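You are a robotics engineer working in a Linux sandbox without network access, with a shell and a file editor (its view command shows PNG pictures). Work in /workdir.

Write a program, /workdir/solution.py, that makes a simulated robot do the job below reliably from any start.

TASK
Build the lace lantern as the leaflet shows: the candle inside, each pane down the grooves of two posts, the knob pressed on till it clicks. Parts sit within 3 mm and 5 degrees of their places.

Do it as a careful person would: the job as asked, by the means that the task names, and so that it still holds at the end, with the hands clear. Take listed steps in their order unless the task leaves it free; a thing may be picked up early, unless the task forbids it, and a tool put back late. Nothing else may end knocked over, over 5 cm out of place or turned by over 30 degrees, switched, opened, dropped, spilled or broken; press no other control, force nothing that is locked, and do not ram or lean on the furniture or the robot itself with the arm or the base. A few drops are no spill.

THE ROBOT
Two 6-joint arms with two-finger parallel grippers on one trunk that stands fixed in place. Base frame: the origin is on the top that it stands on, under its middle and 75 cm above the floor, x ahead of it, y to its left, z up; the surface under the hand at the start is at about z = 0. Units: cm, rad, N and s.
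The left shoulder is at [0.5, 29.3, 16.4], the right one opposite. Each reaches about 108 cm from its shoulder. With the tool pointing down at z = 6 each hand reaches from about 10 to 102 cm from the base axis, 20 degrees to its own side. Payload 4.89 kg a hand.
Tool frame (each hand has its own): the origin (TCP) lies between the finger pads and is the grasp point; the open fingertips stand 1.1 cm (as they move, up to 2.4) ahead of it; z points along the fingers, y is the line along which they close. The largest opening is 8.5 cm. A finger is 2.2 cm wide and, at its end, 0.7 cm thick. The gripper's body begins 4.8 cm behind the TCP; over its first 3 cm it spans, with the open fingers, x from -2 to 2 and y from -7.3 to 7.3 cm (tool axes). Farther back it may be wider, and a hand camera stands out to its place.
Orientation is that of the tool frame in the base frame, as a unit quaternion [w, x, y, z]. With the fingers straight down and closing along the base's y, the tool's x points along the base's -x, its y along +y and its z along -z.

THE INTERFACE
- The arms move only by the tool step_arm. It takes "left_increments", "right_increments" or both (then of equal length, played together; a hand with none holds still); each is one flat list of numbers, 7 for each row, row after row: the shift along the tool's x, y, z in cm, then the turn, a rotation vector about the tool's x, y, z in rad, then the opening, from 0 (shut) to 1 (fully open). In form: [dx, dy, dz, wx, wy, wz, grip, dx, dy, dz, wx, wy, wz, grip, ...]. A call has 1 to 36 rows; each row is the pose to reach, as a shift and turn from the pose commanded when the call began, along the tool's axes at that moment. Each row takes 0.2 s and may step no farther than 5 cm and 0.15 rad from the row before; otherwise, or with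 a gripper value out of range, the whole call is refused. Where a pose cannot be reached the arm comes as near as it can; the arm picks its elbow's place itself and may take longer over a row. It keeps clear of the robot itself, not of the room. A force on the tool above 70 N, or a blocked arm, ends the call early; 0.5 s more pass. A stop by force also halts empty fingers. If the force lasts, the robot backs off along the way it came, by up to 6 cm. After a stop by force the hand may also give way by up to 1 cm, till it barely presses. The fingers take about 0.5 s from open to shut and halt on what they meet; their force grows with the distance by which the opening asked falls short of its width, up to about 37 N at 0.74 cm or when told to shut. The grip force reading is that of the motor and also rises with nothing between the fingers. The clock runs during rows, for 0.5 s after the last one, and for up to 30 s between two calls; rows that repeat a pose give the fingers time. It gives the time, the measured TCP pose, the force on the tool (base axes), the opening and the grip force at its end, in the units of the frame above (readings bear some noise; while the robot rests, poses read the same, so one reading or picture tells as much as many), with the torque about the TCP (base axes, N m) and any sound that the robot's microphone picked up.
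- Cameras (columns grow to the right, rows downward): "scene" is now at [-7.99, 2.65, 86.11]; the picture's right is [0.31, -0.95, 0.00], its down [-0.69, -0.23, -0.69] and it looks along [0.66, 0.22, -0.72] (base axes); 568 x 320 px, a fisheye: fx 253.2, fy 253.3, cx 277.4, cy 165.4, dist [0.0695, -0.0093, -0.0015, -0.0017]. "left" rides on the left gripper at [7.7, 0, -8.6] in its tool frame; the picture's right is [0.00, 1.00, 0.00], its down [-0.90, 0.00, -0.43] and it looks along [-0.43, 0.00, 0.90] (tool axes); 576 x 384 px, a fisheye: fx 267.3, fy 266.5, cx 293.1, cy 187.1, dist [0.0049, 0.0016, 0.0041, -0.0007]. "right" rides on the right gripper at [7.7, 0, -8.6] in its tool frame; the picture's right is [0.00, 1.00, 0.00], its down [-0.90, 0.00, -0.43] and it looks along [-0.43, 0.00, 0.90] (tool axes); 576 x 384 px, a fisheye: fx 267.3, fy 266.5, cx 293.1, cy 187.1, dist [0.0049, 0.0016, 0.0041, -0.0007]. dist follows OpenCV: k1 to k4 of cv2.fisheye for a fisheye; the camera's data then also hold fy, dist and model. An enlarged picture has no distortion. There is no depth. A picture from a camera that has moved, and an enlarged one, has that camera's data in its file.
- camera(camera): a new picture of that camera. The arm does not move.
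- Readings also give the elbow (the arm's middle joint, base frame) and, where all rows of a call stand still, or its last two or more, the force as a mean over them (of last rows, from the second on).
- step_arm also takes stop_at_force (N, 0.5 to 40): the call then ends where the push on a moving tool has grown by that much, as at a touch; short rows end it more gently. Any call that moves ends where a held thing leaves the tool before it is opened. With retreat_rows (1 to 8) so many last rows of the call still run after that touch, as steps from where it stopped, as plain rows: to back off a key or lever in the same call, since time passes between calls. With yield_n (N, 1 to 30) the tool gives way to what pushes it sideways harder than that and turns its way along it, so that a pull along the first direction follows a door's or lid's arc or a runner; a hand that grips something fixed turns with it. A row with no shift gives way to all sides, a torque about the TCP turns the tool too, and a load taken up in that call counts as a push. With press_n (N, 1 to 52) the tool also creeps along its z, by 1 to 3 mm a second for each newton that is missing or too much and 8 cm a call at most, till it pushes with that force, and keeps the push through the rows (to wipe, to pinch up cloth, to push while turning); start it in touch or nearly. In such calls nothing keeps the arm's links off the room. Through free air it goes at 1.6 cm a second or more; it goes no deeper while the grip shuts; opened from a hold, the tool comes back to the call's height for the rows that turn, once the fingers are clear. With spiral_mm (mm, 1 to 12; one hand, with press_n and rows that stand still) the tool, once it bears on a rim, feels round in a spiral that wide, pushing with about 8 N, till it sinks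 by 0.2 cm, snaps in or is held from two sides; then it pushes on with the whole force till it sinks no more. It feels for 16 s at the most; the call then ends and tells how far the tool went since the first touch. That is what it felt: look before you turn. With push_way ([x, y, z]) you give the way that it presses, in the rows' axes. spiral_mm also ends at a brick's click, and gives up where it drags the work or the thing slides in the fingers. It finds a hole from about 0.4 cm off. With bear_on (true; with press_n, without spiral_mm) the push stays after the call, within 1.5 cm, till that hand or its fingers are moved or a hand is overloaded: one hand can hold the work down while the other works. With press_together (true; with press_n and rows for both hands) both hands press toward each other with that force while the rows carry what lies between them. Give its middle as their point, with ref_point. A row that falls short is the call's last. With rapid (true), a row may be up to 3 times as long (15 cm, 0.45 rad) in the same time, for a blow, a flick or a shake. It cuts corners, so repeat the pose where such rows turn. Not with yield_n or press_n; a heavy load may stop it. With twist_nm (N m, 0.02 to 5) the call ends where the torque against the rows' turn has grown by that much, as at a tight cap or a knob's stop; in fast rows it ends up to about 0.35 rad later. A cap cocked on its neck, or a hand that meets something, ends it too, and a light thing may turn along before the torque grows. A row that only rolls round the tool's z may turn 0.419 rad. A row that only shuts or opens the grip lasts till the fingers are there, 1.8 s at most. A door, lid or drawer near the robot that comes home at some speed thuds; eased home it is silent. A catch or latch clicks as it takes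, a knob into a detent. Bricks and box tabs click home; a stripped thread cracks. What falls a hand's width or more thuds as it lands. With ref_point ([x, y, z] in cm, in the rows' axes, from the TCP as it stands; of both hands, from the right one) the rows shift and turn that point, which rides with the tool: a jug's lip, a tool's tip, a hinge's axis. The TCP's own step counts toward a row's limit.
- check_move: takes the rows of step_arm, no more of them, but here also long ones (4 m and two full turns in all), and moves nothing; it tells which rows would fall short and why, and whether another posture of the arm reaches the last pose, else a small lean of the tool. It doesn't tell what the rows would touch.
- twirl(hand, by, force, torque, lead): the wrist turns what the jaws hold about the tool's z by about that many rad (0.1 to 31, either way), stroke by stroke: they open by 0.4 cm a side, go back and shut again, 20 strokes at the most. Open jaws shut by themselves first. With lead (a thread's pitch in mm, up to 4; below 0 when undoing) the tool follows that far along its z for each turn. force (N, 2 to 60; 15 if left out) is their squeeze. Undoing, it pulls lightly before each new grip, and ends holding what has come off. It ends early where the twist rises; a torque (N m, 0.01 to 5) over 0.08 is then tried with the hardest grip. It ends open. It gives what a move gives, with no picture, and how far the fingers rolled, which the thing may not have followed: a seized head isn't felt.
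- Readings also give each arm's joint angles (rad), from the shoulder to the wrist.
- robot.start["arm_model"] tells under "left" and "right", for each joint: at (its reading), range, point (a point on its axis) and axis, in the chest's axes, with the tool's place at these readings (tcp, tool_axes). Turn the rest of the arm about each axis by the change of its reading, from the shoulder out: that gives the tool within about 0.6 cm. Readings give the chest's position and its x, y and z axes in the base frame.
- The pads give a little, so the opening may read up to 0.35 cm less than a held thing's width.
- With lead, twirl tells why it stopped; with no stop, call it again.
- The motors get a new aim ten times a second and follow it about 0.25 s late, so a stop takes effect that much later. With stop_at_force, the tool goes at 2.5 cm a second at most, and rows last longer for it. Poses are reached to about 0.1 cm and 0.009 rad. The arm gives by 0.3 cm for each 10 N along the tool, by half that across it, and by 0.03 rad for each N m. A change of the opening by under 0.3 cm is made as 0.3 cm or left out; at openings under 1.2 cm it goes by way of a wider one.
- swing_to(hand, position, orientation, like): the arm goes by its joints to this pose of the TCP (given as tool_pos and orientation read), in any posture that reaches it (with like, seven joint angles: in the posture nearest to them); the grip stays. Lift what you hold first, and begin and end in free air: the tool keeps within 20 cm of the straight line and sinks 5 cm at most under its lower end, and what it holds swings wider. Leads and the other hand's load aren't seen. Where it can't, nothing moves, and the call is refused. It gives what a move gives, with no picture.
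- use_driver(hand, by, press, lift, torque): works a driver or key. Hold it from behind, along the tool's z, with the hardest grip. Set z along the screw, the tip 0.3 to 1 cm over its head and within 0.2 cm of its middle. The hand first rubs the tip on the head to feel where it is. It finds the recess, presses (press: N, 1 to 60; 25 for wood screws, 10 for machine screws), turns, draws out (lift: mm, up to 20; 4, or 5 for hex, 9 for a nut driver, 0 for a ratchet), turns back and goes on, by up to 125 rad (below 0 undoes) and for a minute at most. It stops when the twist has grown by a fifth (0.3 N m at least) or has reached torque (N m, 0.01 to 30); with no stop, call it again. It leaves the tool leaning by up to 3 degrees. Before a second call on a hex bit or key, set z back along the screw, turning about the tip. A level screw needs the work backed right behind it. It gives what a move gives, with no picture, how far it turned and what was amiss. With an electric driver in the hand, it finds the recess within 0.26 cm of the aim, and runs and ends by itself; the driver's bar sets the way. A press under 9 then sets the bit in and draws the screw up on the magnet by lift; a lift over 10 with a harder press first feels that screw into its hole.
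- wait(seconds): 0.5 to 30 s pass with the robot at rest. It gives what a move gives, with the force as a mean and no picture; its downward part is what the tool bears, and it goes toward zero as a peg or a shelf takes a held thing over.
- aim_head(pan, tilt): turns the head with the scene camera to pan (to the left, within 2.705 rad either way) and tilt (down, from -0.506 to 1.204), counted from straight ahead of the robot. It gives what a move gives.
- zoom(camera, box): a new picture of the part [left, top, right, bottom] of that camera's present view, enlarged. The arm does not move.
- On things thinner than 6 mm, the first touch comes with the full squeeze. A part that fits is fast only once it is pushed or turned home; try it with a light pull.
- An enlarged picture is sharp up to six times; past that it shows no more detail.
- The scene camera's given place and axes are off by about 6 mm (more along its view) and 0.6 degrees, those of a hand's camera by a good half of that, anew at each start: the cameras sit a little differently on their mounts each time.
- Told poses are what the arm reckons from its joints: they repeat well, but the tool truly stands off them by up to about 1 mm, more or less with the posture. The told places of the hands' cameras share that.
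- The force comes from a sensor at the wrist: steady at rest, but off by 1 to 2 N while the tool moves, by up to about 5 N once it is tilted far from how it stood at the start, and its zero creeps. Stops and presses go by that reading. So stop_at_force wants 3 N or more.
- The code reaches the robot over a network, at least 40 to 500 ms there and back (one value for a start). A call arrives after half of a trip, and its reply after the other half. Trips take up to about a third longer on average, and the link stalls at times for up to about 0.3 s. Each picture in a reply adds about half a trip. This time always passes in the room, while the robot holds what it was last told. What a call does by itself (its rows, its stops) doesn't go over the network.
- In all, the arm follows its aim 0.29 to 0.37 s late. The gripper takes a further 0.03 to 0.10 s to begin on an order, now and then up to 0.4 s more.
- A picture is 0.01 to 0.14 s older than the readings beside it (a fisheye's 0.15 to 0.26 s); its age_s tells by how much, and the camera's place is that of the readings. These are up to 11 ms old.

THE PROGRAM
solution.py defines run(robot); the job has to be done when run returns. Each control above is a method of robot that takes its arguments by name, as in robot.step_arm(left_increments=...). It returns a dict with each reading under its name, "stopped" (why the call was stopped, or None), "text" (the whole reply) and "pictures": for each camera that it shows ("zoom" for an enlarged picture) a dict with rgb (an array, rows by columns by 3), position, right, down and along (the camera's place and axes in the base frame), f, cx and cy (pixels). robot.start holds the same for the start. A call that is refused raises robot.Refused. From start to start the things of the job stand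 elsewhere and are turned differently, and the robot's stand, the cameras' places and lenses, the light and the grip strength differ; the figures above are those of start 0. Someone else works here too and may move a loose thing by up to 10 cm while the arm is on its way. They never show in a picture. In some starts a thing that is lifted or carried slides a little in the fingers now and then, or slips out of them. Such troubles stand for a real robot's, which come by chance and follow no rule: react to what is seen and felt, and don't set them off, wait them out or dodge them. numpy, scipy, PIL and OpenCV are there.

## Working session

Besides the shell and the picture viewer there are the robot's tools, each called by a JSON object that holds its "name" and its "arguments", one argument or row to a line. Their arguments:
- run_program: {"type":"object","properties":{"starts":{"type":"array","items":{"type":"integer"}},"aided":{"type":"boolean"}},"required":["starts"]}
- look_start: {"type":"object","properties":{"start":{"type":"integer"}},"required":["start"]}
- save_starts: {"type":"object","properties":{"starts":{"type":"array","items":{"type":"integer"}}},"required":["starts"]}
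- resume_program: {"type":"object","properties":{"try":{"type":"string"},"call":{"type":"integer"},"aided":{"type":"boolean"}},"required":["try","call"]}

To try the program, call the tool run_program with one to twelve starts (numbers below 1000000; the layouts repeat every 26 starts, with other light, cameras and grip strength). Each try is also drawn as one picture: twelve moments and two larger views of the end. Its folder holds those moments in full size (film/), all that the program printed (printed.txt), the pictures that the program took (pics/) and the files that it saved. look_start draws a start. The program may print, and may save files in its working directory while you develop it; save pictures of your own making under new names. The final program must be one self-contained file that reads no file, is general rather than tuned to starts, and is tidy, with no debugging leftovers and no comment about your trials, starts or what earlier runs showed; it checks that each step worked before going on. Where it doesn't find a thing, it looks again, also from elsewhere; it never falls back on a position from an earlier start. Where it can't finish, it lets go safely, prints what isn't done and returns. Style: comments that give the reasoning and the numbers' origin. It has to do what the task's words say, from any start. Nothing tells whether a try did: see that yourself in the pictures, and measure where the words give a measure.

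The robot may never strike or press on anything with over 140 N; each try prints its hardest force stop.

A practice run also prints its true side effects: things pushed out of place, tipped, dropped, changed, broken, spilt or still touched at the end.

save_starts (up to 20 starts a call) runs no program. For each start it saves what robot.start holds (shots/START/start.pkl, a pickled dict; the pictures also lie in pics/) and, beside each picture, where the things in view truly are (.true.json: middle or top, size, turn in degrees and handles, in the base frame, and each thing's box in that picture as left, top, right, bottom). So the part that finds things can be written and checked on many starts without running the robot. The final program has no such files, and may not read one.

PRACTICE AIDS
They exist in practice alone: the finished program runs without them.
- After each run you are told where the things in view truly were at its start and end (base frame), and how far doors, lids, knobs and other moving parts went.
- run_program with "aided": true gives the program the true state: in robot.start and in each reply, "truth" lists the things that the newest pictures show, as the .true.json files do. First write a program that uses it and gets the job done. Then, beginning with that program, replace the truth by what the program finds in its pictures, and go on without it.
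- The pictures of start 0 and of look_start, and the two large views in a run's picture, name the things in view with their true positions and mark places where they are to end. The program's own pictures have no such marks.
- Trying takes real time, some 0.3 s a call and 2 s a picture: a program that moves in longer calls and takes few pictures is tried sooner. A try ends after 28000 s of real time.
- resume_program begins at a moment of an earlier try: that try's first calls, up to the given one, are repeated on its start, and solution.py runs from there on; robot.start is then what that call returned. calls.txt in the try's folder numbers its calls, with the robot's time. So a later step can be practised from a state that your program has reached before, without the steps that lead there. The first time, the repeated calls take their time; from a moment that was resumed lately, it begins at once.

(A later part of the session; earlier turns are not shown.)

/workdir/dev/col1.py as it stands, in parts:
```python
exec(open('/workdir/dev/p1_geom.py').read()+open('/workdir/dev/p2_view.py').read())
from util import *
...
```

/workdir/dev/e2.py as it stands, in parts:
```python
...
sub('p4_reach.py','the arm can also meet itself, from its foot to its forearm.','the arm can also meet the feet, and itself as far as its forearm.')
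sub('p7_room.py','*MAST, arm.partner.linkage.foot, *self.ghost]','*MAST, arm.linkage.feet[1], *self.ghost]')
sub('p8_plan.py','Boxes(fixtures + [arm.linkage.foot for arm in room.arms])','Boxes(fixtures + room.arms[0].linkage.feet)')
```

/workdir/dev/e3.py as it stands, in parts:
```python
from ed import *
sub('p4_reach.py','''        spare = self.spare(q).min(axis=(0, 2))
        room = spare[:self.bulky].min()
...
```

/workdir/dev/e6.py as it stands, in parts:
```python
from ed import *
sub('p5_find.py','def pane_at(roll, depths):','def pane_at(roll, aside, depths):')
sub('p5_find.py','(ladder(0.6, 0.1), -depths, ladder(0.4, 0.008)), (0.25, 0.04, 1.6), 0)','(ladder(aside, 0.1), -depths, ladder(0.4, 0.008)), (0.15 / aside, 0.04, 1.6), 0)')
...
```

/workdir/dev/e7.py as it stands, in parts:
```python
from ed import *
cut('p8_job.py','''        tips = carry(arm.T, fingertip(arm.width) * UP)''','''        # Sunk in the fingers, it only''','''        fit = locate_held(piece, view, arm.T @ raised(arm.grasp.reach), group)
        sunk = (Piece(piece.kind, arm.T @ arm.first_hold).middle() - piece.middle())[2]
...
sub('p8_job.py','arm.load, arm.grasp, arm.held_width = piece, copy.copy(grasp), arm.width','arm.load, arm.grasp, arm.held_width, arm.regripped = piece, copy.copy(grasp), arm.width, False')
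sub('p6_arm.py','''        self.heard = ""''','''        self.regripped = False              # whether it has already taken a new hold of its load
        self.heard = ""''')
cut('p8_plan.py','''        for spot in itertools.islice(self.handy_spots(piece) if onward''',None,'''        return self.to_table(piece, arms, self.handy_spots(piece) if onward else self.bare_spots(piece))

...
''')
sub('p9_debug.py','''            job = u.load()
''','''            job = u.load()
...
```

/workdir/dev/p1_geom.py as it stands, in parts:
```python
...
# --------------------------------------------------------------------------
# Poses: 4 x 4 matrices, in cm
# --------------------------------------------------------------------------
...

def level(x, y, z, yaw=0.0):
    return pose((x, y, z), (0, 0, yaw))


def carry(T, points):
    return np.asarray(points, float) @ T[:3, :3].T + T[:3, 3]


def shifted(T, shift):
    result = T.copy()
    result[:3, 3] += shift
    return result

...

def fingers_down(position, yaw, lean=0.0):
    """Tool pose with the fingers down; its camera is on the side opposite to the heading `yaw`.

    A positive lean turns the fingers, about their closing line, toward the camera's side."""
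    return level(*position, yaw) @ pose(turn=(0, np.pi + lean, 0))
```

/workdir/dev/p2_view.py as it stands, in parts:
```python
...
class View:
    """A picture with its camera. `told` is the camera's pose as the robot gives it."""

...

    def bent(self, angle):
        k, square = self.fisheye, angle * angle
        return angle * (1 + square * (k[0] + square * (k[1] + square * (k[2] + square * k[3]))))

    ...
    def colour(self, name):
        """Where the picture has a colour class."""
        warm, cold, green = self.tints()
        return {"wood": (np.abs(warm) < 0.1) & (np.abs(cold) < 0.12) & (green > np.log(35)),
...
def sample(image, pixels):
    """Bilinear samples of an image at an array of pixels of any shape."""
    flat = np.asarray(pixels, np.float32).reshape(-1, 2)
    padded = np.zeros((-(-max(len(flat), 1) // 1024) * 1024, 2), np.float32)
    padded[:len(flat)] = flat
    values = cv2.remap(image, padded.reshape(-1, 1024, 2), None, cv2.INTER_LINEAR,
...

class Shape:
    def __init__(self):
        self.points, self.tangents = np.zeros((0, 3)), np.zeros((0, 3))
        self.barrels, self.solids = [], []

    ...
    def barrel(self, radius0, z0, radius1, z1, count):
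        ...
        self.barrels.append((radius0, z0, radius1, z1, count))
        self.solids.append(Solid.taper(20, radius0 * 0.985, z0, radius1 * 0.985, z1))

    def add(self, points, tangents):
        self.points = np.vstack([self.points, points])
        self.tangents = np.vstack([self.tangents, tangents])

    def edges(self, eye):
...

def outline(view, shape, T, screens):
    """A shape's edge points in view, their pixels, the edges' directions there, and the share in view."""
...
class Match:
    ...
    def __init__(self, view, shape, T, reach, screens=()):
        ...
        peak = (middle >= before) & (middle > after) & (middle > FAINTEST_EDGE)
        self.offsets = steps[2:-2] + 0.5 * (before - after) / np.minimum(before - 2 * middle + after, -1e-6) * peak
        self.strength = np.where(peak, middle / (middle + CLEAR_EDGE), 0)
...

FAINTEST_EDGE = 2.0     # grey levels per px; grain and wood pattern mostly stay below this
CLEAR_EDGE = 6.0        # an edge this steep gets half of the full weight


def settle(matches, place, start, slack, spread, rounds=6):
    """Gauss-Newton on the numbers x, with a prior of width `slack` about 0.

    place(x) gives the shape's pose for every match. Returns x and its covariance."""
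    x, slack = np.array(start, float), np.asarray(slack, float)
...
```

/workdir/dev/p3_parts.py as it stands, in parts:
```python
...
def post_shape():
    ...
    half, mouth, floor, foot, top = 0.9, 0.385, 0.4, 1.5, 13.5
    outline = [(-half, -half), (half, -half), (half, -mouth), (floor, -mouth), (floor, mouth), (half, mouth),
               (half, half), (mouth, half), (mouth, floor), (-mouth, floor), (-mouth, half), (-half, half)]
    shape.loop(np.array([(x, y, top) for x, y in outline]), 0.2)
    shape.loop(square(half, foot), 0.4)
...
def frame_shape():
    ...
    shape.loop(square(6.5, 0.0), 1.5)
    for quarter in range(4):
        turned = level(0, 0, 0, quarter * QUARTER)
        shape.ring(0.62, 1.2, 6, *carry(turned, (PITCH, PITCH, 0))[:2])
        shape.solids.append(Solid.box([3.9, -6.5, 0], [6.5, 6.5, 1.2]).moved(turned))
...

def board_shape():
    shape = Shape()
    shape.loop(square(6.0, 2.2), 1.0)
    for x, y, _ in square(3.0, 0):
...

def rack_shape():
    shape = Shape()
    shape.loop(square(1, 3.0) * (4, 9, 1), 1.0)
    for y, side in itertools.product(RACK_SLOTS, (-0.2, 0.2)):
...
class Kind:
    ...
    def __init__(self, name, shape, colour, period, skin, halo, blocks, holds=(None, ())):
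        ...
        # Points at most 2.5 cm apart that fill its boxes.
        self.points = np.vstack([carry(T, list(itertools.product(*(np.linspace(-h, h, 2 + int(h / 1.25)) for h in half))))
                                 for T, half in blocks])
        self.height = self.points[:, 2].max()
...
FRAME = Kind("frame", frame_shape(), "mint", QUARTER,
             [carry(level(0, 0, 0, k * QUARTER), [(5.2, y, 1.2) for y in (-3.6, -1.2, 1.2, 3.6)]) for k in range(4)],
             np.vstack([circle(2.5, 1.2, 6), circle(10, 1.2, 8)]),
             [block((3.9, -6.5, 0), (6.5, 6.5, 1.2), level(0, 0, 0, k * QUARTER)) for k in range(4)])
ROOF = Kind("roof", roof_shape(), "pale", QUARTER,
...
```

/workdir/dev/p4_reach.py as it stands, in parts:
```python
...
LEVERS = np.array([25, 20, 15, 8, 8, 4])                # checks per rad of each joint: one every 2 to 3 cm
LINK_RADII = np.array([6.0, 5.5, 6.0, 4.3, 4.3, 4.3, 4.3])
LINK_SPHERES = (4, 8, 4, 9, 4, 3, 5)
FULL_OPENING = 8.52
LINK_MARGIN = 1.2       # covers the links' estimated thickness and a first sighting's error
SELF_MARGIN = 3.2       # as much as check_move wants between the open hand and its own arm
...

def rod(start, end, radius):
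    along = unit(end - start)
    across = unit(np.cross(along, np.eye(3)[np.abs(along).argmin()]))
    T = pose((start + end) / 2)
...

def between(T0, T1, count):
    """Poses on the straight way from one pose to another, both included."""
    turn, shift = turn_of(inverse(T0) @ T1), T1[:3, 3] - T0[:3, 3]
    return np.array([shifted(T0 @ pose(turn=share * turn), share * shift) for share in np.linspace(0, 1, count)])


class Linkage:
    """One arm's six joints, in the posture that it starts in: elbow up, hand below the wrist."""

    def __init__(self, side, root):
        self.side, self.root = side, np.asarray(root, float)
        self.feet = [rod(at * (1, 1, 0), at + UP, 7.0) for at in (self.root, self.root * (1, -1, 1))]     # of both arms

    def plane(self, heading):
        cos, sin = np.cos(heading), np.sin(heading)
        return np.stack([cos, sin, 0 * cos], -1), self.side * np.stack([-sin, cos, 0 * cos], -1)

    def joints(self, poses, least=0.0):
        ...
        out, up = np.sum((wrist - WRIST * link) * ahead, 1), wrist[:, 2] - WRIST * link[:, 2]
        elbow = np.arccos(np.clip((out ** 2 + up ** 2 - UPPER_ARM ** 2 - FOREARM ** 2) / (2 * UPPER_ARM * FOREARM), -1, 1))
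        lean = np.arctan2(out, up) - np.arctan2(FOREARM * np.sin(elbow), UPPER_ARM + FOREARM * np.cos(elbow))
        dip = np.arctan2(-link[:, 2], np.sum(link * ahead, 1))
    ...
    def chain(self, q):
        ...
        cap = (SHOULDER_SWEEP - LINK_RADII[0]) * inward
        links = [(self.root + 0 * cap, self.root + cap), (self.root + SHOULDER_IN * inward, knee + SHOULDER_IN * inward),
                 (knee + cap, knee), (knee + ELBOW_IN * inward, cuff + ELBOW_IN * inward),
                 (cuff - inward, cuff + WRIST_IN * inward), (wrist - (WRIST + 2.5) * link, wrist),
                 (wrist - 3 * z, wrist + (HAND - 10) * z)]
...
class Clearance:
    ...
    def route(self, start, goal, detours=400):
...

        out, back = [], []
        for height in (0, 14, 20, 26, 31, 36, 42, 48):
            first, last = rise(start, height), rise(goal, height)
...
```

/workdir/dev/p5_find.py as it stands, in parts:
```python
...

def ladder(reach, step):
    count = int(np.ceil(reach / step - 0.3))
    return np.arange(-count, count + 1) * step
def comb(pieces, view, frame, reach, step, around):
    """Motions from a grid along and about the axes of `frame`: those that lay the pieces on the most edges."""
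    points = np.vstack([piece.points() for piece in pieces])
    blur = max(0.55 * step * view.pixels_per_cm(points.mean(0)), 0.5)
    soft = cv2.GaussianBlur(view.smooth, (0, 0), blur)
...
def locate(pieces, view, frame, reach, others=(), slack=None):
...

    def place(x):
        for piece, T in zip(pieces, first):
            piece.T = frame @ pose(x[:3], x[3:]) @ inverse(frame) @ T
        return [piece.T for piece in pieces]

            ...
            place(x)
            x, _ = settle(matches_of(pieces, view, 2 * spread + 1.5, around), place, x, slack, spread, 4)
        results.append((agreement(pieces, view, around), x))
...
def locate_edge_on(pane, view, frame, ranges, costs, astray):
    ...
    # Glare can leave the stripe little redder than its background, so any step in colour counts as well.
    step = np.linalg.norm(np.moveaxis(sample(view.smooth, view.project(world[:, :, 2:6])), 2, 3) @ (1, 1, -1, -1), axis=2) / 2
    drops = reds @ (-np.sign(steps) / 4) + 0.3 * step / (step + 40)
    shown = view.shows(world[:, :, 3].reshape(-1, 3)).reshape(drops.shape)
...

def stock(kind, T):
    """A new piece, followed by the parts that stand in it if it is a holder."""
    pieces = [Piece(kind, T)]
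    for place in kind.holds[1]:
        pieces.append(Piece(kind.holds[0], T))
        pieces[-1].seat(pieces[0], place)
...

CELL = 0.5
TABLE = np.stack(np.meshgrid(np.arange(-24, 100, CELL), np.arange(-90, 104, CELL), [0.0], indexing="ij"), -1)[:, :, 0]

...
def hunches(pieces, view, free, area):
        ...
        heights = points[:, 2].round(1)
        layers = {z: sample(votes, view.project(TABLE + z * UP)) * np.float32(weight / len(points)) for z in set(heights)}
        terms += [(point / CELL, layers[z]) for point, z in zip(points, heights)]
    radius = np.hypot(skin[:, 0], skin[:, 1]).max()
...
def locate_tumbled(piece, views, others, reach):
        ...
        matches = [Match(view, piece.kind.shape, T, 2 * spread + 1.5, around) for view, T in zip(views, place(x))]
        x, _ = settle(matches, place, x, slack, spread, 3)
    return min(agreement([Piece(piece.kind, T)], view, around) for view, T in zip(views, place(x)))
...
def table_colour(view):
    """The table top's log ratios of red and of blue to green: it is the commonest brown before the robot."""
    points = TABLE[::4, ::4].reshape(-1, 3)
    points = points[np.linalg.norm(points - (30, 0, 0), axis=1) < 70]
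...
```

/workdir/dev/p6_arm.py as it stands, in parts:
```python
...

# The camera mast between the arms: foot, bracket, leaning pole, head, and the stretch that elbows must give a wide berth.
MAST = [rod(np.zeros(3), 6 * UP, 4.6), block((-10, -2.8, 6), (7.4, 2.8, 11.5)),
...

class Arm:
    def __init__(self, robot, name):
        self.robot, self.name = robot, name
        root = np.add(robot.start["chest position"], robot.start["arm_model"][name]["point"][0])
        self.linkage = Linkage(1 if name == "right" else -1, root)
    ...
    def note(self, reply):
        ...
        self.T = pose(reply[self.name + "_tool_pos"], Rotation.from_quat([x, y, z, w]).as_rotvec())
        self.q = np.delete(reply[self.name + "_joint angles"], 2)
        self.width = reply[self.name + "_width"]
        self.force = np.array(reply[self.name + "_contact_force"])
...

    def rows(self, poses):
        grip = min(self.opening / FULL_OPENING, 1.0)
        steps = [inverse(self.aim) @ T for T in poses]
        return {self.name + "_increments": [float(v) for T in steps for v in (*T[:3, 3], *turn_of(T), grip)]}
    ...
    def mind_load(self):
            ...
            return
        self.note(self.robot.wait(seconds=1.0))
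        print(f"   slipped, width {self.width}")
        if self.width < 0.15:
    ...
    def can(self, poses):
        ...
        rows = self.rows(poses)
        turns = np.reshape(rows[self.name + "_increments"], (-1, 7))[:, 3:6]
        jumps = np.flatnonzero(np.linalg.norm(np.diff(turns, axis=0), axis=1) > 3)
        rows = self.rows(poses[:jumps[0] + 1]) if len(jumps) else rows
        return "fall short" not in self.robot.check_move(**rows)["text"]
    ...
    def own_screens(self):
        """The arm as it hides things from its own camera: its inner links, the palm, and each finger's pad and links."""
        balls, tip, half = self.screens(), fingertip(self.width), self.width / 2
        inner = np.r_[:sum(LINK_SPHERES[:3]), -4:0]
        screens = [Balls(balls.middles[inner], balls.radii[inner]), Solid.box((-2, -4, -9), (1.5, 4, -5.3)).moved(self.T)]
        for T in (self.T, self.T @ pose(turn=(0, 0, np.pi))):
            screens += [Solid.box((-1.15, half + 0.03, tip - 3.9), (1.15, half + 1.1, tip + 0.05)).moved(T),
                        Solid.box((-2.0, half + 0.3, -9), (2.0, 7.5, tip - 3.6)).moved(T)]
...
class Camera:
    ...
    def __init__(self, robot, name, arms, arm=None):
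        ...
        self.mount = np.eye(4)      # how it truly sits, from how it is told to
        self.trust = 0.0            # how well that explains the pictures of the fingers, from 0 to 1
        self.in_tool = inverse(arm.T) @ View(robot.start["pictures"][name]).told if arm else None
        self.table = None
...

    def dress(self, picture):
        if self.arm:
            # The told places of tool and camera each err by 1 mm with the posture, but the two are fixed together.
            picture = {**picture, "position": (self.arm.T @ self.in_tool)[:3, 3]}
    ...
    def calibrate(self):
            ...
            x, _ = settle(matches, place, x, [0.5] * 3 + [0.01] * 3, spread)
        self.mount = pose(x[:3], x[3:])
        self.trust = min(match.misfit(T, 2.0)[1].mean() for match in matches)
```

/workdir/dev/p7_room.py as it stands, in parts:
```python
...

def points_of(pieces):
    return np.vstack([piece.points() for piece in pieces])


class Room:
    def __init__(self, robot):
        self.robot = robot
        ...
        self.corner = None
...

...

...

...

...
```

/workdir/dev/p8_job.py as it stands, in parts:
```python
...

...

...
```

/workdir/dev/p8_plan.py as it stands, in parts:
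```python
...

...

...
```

```bash
cd /workdir/dev; cat > p0_head.py <<'EOF'
"""Builds the lace lantern in the leaflet's order: cup, candle, four posts, four panes, frame, roof, knob.

Finding    Each kind of thing has a colour and a model of its edges. Colour in a wide picture gives a hunch,
           which counts once the edges fit an enlarged picture. What doesn't show is sought from new places.
Planning   Arm, grasp, seat and way are chosen on a model of the arms and of all that has been found.
Handling   A part is measured just before it is taken, since it may have been moved; and again in the fingers,
           since it may have slid. It is felt down into its seat, and looked at after letting go. The knob is
           pressed until it is heard to click.
Recovery   A check that fails raises Trouble. Whatever has gone astray is then sought, and the step is planned
           anew. If that doesn't help, the robot puts down what it holds and says what is left to do.

Units are cm, rad, N and s. Poses are in the robot's base frame unless said otherwise. A "fit" runs from 0 to 1
and is about the share of a model's edges that a picture shows. As some edges always lack contrast, a right pose
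reaches 0.5 to 0.8, while wood grain and the edges of other things give up to about 0.4.
"""
EOF
cat > build.sh <<'EOF'
#!/bin/bash
cd /workdir/dev
cat p0_head.py p1_geom.py p2_view.py p3_parts.py p4_reach.py p5_find.py p6_arm.py p7_room.py p8_plan.py p8_job.py > /workdir/solution.py
if [ "$1" != final ]; then cat p9_debug.py >> /workdir/solution.py; else sed -i '/^ *print(f"   /d' /workdir/solution.py; fi
python3 -c "import ast;ast.parse(open('/workdir/solution.py').read())"; wc -l /workdir/solution.py
EOF
cat > e1.py <<'EOF'
from ed import *
# ---- p1
sub('p1_geom.py','# Poses: 4 x 4 matrices, in cm','# Poses: 4 x 4 matrices')
sub('p1_geom.py','''def level(x, y, z, yaw=0.0):
    return pose((x, y, z), (0, 0, yaw))
''','''def level(x, y, z, yaw=0.0):
    return pose((x, y, z), (0, 0, yaw))


def raised(z):
    return pose((0, 0, z))


def turns(count, T=np.eye(4)):
    """A pose, turned about z in so many equal steps."""
    return [level(0, 0, 0, 2 * np.pi * index / count) @ T for index in range(count)]
''')
sub('p1_geom.py','''def carry(T, points):
''','''def carry(T, points):
    """Points given in the frame T, in the frame that T itself is given in."""
''')
sub('p1_geom.py','''def fingers_down(position, yaw, lean=0.0):
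    """Tool pose with the fingers down; its camera is on the side opposite to the heading `yaw`.

    A positive lean turns the fingers, about their closing line, toward the camera's side."""
    return level(*position, yaw) @ pose(turn=(0, np.pi + lean, 0))
''','''def between(T0, T1, count):
    """Poses on the straight way from one pose to another, both included."""
    turn, shift = turn_of(inverse(T0) @ T1), T1[:3, 3] - T0[:3, 3]
    return np.array([shifted(T0 @ pose(turn=share * turn), share * shift) for share in np.linspace(0, 1, count)])


def fingers_down(lean):
    """The tool with its fingers down, closing along y, and its camera toward -x.

    A positive lean turns the fingers, about their closing line, toward the camera's side."""
    return pose(turn=(0, np.pi + lean, 0))
''')
cut('p4_reach.py','def between(T0','class Linkage','')
cut('p8_plan.py','def turns(count','STEPS = [','')
sub('p8_plan.py','pinch @ fingers_down((0, 0, 0), 0, lean) @ pose((0, 0, -self.reach))','pinch @ fingers_down(lean) @ raised(-self.reach)')
sub('p8_plan.py','T @ pinch @ fingers_down((0, 0, 0), 0, lean)','T @ pinch @ fingers_down(lean)')
# ---- p2
sub('p2_view.py','''FAINTEST_EDGE = 2.0     # grey levels per px; grain and wood pattern mostly stay below this
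CLEAR_EDGE = 6.0        # an edge this steep gets half of the full weight


''','')
sub('p2_view.py','''def outline(view, shape, T, screens):''','''FAINTEST_EDGE = 2.0     # grey levels per px; grain and wood pattern mostly stay below this
CLEAR_EDGE = 6.0        # an edge this steep gets half of the full weight


def outline(view, shape, T, screens):''')
sub('p2_view.py','''    """Gauss-Newton on the numbers x, with a prior of width `slack` about 0.

    place(x) gives the shape's pose for every match. Returns x and its covariance."""''','''    """The numbers x that lay the matched edges on the picture's, by Gauss-Newton with a prior of width `slack`.

    place(x) gives the shape's pose for every match. Edges more than `spread` px off count little."""''')
sub('p2_view.py','''    place(x)
    doubt = np.zeros(len(x))
    doubt[free] = np.sqrt(np.diag(np.linalg.inv(information)))
    return x, doubt''','''    place(x)
    return x''')
sub('p5_find.py','x, _ = settle(matches_of','x = settle(matches_of')
sub('p5_find.py','x, _ = settle(matches, place','x = settle(matches, place')
sub('p6_arm.py','x, _ = settle(matches, place','x = settle(matches, place')
sub('p2_view.py','''    """A picture with its camera. `told` is the camera's pose as the robot gives it."""''',
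 '''    """A picture with its camera. `told` is the camera's pose as the robot gives it, and `mount` corrects that.

    Screens are bodies that hide what lies behind them; the view's own are the robot's parts."""''')
sub('p2_view.py','''    def bent(self, angle):
''','''    def bent(self, angle):
        """OpenCV's fisheye model: from the angle off the axis to the radius in the picture, in focal lengths."""
''')
sub('p2_view.py','''        """Where the picture has a colour class."""
''','''        """Where the picture has a colour class. The bounds lie between the tints of the kit's paints and of the
        table; in dark pixels, the ratios are mostly noise."""
''')
sub('p2_view.py','''    flat = np.asarray(pixels, np.float32).reshape(-1, 2)
    padded =''','''    flat = np.asarray(pixels, np.float32).reshape(-1, 2)
    # cv2.remap takes no map with a side over 32767, so the list is folded into rows.
    padded =''')
sub('p2_view.py','''class Shape:
''','''class Shape:
    """Points on a thing's edges with the edges' directions there, its round walls, and the solids that it fills."""

''')
sub('p2_view.py','''        self.solids.append(Solid.taper(20, radius0 * 0.985''','''        # The corners of 20 sides stand out by 1.2 percent; shrunk by more, the solid doesn't hide its own rims.
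        self.solids.append(Solid.taper(20, radius0 * 0.985''')
sub('p2_view.py','''        self.offsets = steps[2:-2] +''','''        # A parabola through three slopes places each peak between the pixels.
        self.offsets = steps[2:-2] +''')
# ---- p3
sub('p3_parts.py','''        self.points = np.vstack([carry(T, list(itertools.product(*(np.linspace(-h, h, 2 + int(h / 1.25)) for h in half))))
                                 for T, half in blocks])''','''        self.points = np.vstack([
            carry(T, list(itertools.product(*(np.linspace(-h, h, 2 + int(h / 1.25)) for h in half))))
            for T, half in blocks])''')
sub('p3_parts.py','''    outline = [(-half, -half), (half, -half)''','''    section = [(-half, -half), (half, -half)''')
sub('p3_parts.py','for x, y in outline]','for x, y in section]')
sub('p3_parts.py','''    for quarter in range(4):
        turned = level(0, 0, 0, quarter * QUARTER)
        shape.ring''','''    for turned in turns(4):
        shape.ring''')
sub('p3_parts.py','[carry(level(0, 0, 0, k * QUARTER), [(5.2, y, 1.2) for y in (-3.6, -1.2, 1.2, 3.6)]) for k in range(4)]','[carry(T, [(PITCH, y, 1.2) for y in (-3.6, -1.2, 1.2, 3.6)]) for T in turns(4)]')
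sub('p3_parts.py','[block((3.9, -6.5, 0), (6.5, 6.5, 1.2), level(0, 0, 0, k * QUARTER)) for k in range(4)]','[block((3.9, -6.5, 0), (6.5, 6.5, 1.2), T) for T in turns(4)]')
sub('p3_parts.py','''def board_shape():
''','''def board_shape():
    """The posts are stored in its four sockets."""
''')
sub('p3_parts.py','''def rack_shape():
''','''def rack_shape():
    """The panes are stored in its four slots, which are open at both ends."""
''')
# ---- p4
sub('p4_reach.py','''        elbow = np.arccos(np.clip((out ** 2 + up ** 2 - UPPER_ARM ** 2 - FOREARM ** 2) / (2 * UPPER_ARM * FOREARM), -1, 1))
''','''        cosine = (out ** 2 + up ** 2 - UPPER_ARM ** 2 - FOREARM ** 2) / (2 * UPPER_ARM * FOREARM)
        elbow = np.arccos(np.clip(cosine, -1, 1))
''')
sub('p4_reach.py','''        links = [(self.root + 0 * cap, self.root + cap), (self.root + SHOULDER_IN * inward, knee + SHOULDER_IN * inward),
''','''        links = [(self.root + 0 * cap, self.root + cap),
                 (self.root + SHOULDER_IN * inward, knee + SHOULDER_IN * inward),
''')
sub('p4_reach.py','''LINK_RADII = np.array([6.0, 5.5, 6.0, 4.3, 4.3, 4.3, 4.3])
''','''# Shoulder, upper arm, elbow, forearm and the wrist's three links: their thickness as the cameras show it,
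# and how many spheres fill each.
LINK_RADII = np.array([6.0, 5.5, 6.0, 4.3, 4.3, 4.3, 4.3])
''')
sub('p4_reach.py','''FULL_OPENING = 8.52
''','''FULL_OPENING = 8.52     # as the open hand reads
''')
sub('p4_reach.py','''def rod(start, end, radius):
''','''def rod(start, end, radius):
    """A box without thickness, rounded by `radius`."""
''')
sub('p4_reach.py','''    def plane(self, heading):
''','''    def plane(self, heading):
        """The level directions along the arm's plane, and across it toward the trunk."""
''')
sub('p4_reach.py','''        out, back = [], []
        for height in (0, 14''','''        # Mostly it will do to rise, swing over and come down; the lowest such way is taken.
        out, back = [], []
        for height in (0, 14''')
# ---- p5
sub('p5_find.py','''    step = np.linalg.norm(np.moveaxis(sample(view.smooth, view.project(world[:, :, 2:6])), 2, 3) @ (1, 1, -1, -1), axis=2) / 2
''','''    colours = np.moveaxis(sample(view.smooth, view.project(world[:, :, 2:6])), 2, 3)
    step = np.linalg.norm(colours @ (1, 1, -1, -1), axis=2) / 2
''')
sub('p5_find.py','''        layers = {z: sample(votes, view.project(TABLE + z * UP)) * np.float32(weight / len(points)) for z in set(heights)}
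''','''        share = np.float32(weight / len(points))
        layers = {z: sample(votes, view.project(TABLE + z * UP)) * share for z in set(heights)}
''')
sub('p5_find.py','''def ladder(reach, step):
''','''def points_of(pieces):
    return np.vstack([piece.points() for piece in pieces])


def ladder(reach, step):
    """Even steps about 0, out to about `reach` either way."""
''')
sub('p5_find.py','''    points = np.vstack([piece.points() for piece in pieces])
    blur''','''    points = points_of(pieces)
    blur''')
cut('p7_room.py','def points_of(pieces)','class Room','')
sub('p5_find.py','''CELL = 0.5
''','''# A map of the table's plane, as wide as the arms reach.
CELL = 0.5
''')
sub('p5_find.py','''    """The table top's log ratios of red and of blue to green: it is the commonest brown before the robot."""''',
 '''    """The table top's log ratios of red and of blue to green: it is the commonest brown before the robot.
    Such wood has about a third more red than green and a quarter less blue; a camera's cast shifts that a little."""''')
# ---- p6
cut('p6_arm.py','# The camera mast between','class Arm:','''# The camera mast between the arms: foot, bracket, leaning pole, head, and the stretch that the controller
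# keeps the elbows well off.
MAST = [rod(np.zeros(3), 6 * UP, 4.6),
        block((-10, -2.8, 6), (7.4, 2.8, 11.5)),
        rod(np.array([0.0, 0, 11]), np.array([-10.0, 0, 83]), 4.5),
        rod(np.array([-9.0, 0, 83]), np.array([-9.0, 0, 88]), 9.0),
        rod(np.array([-7.0, 0, 38]), np.array([-9.0, 0, 56]), 7.0)]


''')
sub('p6_arm.py','''        screens = [Balls(balls.middles[inner], balls.radii[inner]), Solid.box((-2, -4, -9), (1.5, 4, -5.3)).moved(self.T)]
''','''        screens = [Balls(balls.middles[inner], balls.radii[inner]),
                   Solid.box((-2, -4, -9), (1.5, 4, -5.3)).moved(self.T)]
''')
sub('p6_arm.py','''"""The arm as it hides things from its own camera: its inner links, the palm, and each finger's pad and links."""''','''"""The arm as it hides things from its own camera: inner links, palm, and each finger's pad and links."""''')
sub('p6_arm.py','''        self.trust = 0.0            # how well that explains the pictures of the fingers, from 0 to 1
''','')
sub('p6_arm.py','''        self.mount = pose(x[:3], x[3:])
        self.trust = min(match.misfit(T, 2.0)[1].mean() for match in matches)''','''        # A fit that leaves most of the fingers' edges unexplained is worse than the told place.
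        fit = min(match.misfit(T, 2.0)[1].mean() for match in matches)
        self.mount = pose(x[:3], x[3:]) if fit > 0.3 else np.eye(4)''')
sub('p9_debug.py',''', f"trust {self.trust:.2f}")''',')')
sub('p6_arm.py','''class Arm:
''','''class Arm:
    """One arm: its readings, its moves, and what it holds."""

''')
sub('p6_arm.py','''        self.q = np.delete(reply[self.name + "_joint angles"], 2)
''','''        self.q = np.delete(reply[self.name + "_joint angles"], 2)       # of the seven told, the third is always 0
''')
sub('p6_arm.py','''    def rows(self, poses):
''','''    def rows(self, poses):
        """The argument of step_arm or check_move for these poses."""
''')
sub('p6_arm.py','''        turns = np.reshape(rows[self.name + "_increments"], (-1, 7))[:, 3:6]
        jumps = np.flatnonzero(np.linalg.norm(np.diff(turns, axis=0), axis=1) > 3)
''','''        # Past half a turn, a rotation vector flips over, which would count as a long way round.
        vectors = np.reshape(rows[self.name + "_increments"], (-1, 7))[:, 3:6]
        jumps = np.flatnonzero(np.linalg.norm(np.diff(vectors, axis=0), axis=1) > 3)
''')
sub('p6_arm.py','''    def dress(self, picture):
''','''    def dress(self, picture):
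        """The View of a picture just taken, with the robot as it stands for its screens."""
''')
sub('p6_arm.py','''        self.note(self.robot.wait(seconds=1.0))
''','''        self.note(self.robot.wait(seconds=1.0))     # for the fingers to close on whatever is left
''')
# ---- p7
cut('p7_room.py','    def lantern(self):','    def middle(self):','')
sub('p7_room.py','''class Room:
''','''class Room:
    """`pieces` holds what has been found, and `missing` the groups of pieces that haven't."""

''')
sub('p7_room.py','''        self.missing = [stock(kind, np.eye(4)) for kind in (LEAFLET, BASE, FRAME, RACK, BOARD, ROOF, CANDLE, CUP, KNOB)]
        self.wood = np.zeros(TABLE.shape[:2], np.float32)
        self.seen = np.zeros(TABLE.shape[:2], bool)
        self.corner = None
''','''        self.missing = [stock(kind) for kind in (LEAFLET, BASE, FRAME, RACK, BOARD, ROOF, CANDLE, CUP, KNOB)]
        self.wood = np.zeros(TABLE.shape[:2], np.float32)       # for each cell, the votes that it is bare table
        self.seen = np.zeros(TABLE.shape[:2], bool)
        self.corner = None      # where the walls meet
''')
sub('p5_find.py','''def stock(kind, T):
    """A new piece, followed by the parts that stand in it if it is a holder."""
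    pieces = [Piece(kind, T)]
    for place in kind.holds[1]:
        pieces.append(Piece(kind.holds[0], T))''','''def stock(kind):
    """A new group: a piece, followed by the parts that stand in it if it is a holder."""
    pieces = [Piece(kind, np.eye(4))]
    for place in kind.holds[1]:
        pieces.append(Piece(kind.holds[0], place))''')
sub('p7_room.py','''        corners = [list(itertools.product(*zip(points.min(0), points.max(0)))) for points in map(points_of, self.unsure)]
''','''        corners = [list(itertools.product(*zip(p.min(0), p.max(0)))) for p in map(points_of, self.unsure)]
''')
sub('p7_room.py','''        tries = [(q, False) for q in postures if now.spare(q).min() > 0][:30] + [(q, True) for q in postures[:6] * insist]
''','''        tries = [(q, False) for q in postures if now.spare(q).min() > 0][:30]
        tries += [(q, True) for q in postures[:6]] if insist else []
''')
sub('p7_room.py','''        # The edges have to agree; colour, which a glint can spoil, makes up for a middling fit. Other round
        # yellow things fit the cup by up to 0.5, and a place where a close look has failed needs more still.''',
'''        # The edges have to agree; colour, which a glint can spoil, makes up for a middling fit. More is asked of
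        # the cup, whose plain rings also suit other round things, and of a place where a close look has failed.''')
sub('p7_room.py','''            # Other things of its colour fit by up to 0.38; a middling fit may be the part in a wrong pose.
''','''            # A middling fit may be the part in a wrong pose, so it only counts after further looks.
''')
sub('p7_room.py','''        if not self.try_at(group, camera, 11):
''','''        if not self.try_at(group, camera, 11):      # things may be moved by up to 10 cm
''')
sub('p7_room.py','''    def obstacles(self, arm, without=(), partner=True):
''','''    def obstacles(self, arm, without=(), partner=True):
        """The boxes that an arm has to keep off: table, walls, mast, the pieces, and the other arm."""
''')
# ---- p8
sub('p8_plan.py','''            places, hover = [place @ T for place in holder.kind.holds[1] for T in turns(4 if step.kind is POST else 2)], step.rise - 1.5
''','''            places = [place @ T for place in holder.kind.holds[1] for T in turns(4 if step.kind is POST else 2)]
            hover = step.rise - 1.5
''')
cut('p8_plan.py','STEPS = [','STEP_OF =','''STEPS = [
    # The cup sinks 0.55 cm into the base, so the fingertips stay above that.
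    Step(CUP, turns(12, raised(1.4)), floor=0.66, width=4.8, gap=1.2, rise=3, hover=1.5, entered=0.36,
         seats=turns(12, raised(1.65))),
    # The cup's rim comes 0.95 cm up the candle.
    Step(CANDLE, turns(12, raised(3.1)), floor=1.4, width=3.8, gap=1.2, rise=3, hover=2.3, entered=0.6,
         seats=turns(12, raised(2.4))),
    # A post's foot goes 1.5 cm into its socket, and its grooves face the neighbouring posts.
    Step(POST, turns(4, raised(11.6)), floor=9.7, width=1.8, gap=0.9, rise=4, hover=2.5, entered=0.8,
         seats=turns(4, pose((-PITCH, -PITCH, 0.7)))),
    # A pane is lined up over the posts' tips, 13.15 cm above the base, and goes down their grooves from there.
    Step(PANE, turns(2, raised(10.0)), floor=8.1, width=0.3, gap=0.85, rise=5, hover=13.7, entered=4.0,
         seats=[T @ flip for T in turns(4, pose((0, -PITCH, BASE_TOP))) for flip in turns(2)]),
    # The frame is taken across one bar; the fingertips stay just over its underside, which comes to lie on the panes.
    Step(FRAME, [T @ flip for T in turns(4, pose((0, PITCH, 0.8))) for flip in turns(2)], floor=0.13, width=2.6,
         gap=1.1, rise=3, hover=2.2, entered=0.5, seats=turns(4, raised(POST_TOP))),
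    # The roof is taken by its collar, and its plug sinks 0.9 cm into the frame.
    Step(ROOF, turns(8, raised(5.3)), floor=4.25, width=2.6, gap=1.2, rise=3, hover=2.0, entered=0.45,
         seats=turns(4, raised(14.5))),
    # Clicked home, the knob stands on that collar.
    Step(KNOB, turns(12, raised(2.0)), floor=0.5, width=2.75, gap=1.2, rise=3, hover=2.0, entered=0.55,
         seats=turns(12, raised(20.5))),
]
''')
sub('p8_plan.py','''class Planner:
''','''class Planner:
    """Its costs only rank the choices; one point is worth about 3 rad of extra turning."""

''')
sub('p8_plan.py','''    def loose(self, step):
''','''    def loose(self, step):
        """The parts of a step that are yet to be built in."""
''')
sub('p8_plan.py','''    def free_seats(self, step, holder):
''','''    def free_seats(self, step, holder):
        """The empty seats for a step's parts in the lantern or in their store."""
''')
sub('p8_plan.py','''    def finished_lantern(self):
''','''    def finished_lantern(self):
        """Boxes round the room that the lantern will take up."""
''')
sub('p8_job.py','''            follow_up(group, view, group[0].T, [(0.4, 0.4, 0, 0, 0, 0.02)], room.others(group), (0.2, 0.2, 0, 0, 0, 0.01))
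''','''            follow_up(group, view, group[0].T, [(0.4, 0.4, 0, 0, 0, 0.02)], room.others(group),
                      (0.2, 0.2, 0, 0, 0, 0.01))
''')
sub('p8_job.py','''        locate_edge_on(pane, arm.camera.enlarge(pane.points(), 2.5), pane.T, [ladder(2.5, 0.05), [0], [0]], (0.02, 0, 0), 0)
''','''        view = arm.camera.enlarge(pane.points(), 2.5)
        locate_edge_on(pane, view, pane.T, [ladder(2.5, 0.05), [0], [0]], (0.02, 0, 0), 0)
''')
sub('p8_job.py','''        """Finds a part that has left the fingers or doesn't show where it was put. It may lie in a seat all the same."""''','''        """Finds a part that has left the fingers or doesn't show where it was put. It may yet lie in a seat."""''')
sub('p8_job.py','''        # On bare wood, or on other things, outlines fit by 0.3 at the most.
''','')
sub('p8_job.py','''            # The lantern fits by 0.46 or more where it is, and by up to 0.38 along two of its edges alone.
''','''            # Moved along one of its sides, the base still matches two of its edges, which is worth nearly 0.4.
''')
sub('p8_job.py','''            # Empty seats fit by up to 0.35, and here no touch has told that the part is home.
''','''            # An empty seat shares some edges with its part, and here no touch has told that the part is home.
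''')
sub('p8_job.py','''    def carry_out(self, plan, replan):
''','''    def carry_out(self, plan, replan):
        """Fetches and delivers a part. A plan that fails is noted, so that the next one differs."""
''')
sub('p8_job.py','''    def undone(self):
''','''    def undone(self):
        """The kinds of parts that aren't all in their places."""
''')
EOF
python3 e1.py && ./build.sh final && python3 unused.py; awk 'length>120{print FILENAME":"FNR": "length}' ../solution.py; grep -n "print(" ../solution.py; grep -rn "stock(\|fingers_down(" *.py | grep -v "^p[0-9]\|^e1" | head; grep -h "joint angles" /workdir/runs/036_start120/calls.txt | head -2
```

```text
2523 /workdir/solution.py
global _ 635
2454:                print(f"Trying again: {reason}.")
2515:            print(f"Stopped: {reason}.")
2519:        print(f"Not built in: {', '.join(undone)}." if undone else "The lantern is built, and the knob has clicked.")
last_build.py:68:def fingers_down(position, yaw, lean=0.0):
last_build.py:848:def stock(kind, T):
last_build.py:1117:        self.missing = [stock(kind, np.eye(4)) for kind in (LEAFLET, BASE, FRAME, RACK, BOARD, ROOF, CANDLE, CUP, KNOB)]
last_build.py:1298:            poses = [fingers_down((*middle[:2], height), yaw) for yaw in np.arange(0, 2 * np.pi, np.pi / 8)]
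last_build.py:1365:        self.grasps = [(lean, pinch @ fingers_down((0, 0, 0), 0, lean) @ pose((0, 0, -self.reach)))
t_25.py:6:    R.pieces+=stock(k,level(x,y,0,r(a)))
t_body.py:18:                T=fingers_down((x,y,z),np.radians(yaw)+np.pi,s*np.radians(tilt)); q=arm.linkage.joints(T)
t_body2.py:19:                T=fingers_down((x,y,z),np.radians(yaw)+np.pi,s*np.radians(tilt)); q=arm.linkage.joints(T)
t_off.py:12:    T=fingers_down((0,0,0),np.radians(yaw)+np.pi); T[:3,3]=v.told[:3,3]-T[:3,:3]@off
t_pane0.py:18:            R=fingers_down((0,0,0),np.radians(float(m[2]))+np.pi)
```

```bash
cd /workdir/dev; ./build.sh; ls drop.txt resume.txt 2>&1; timeout 500 python3 t_plan.py 0 6 | tail -5
```

```text
2665 /workdir/solution.py
ls: cannot access 'drop.txt': No such file or directory
ls: cannot access 'resume.txt': No such file or directory
0 lr cuR0.25 caR0.25 poR poR poR poR paR paR paR paR frR roR knR 3s
6 l cuL0.50 caL poL poL poL poL paL paL paL paL frL knL0.25 | roof [ 30.1 -59. ] -> right [26.  27.5] lean 0.00 3s
```

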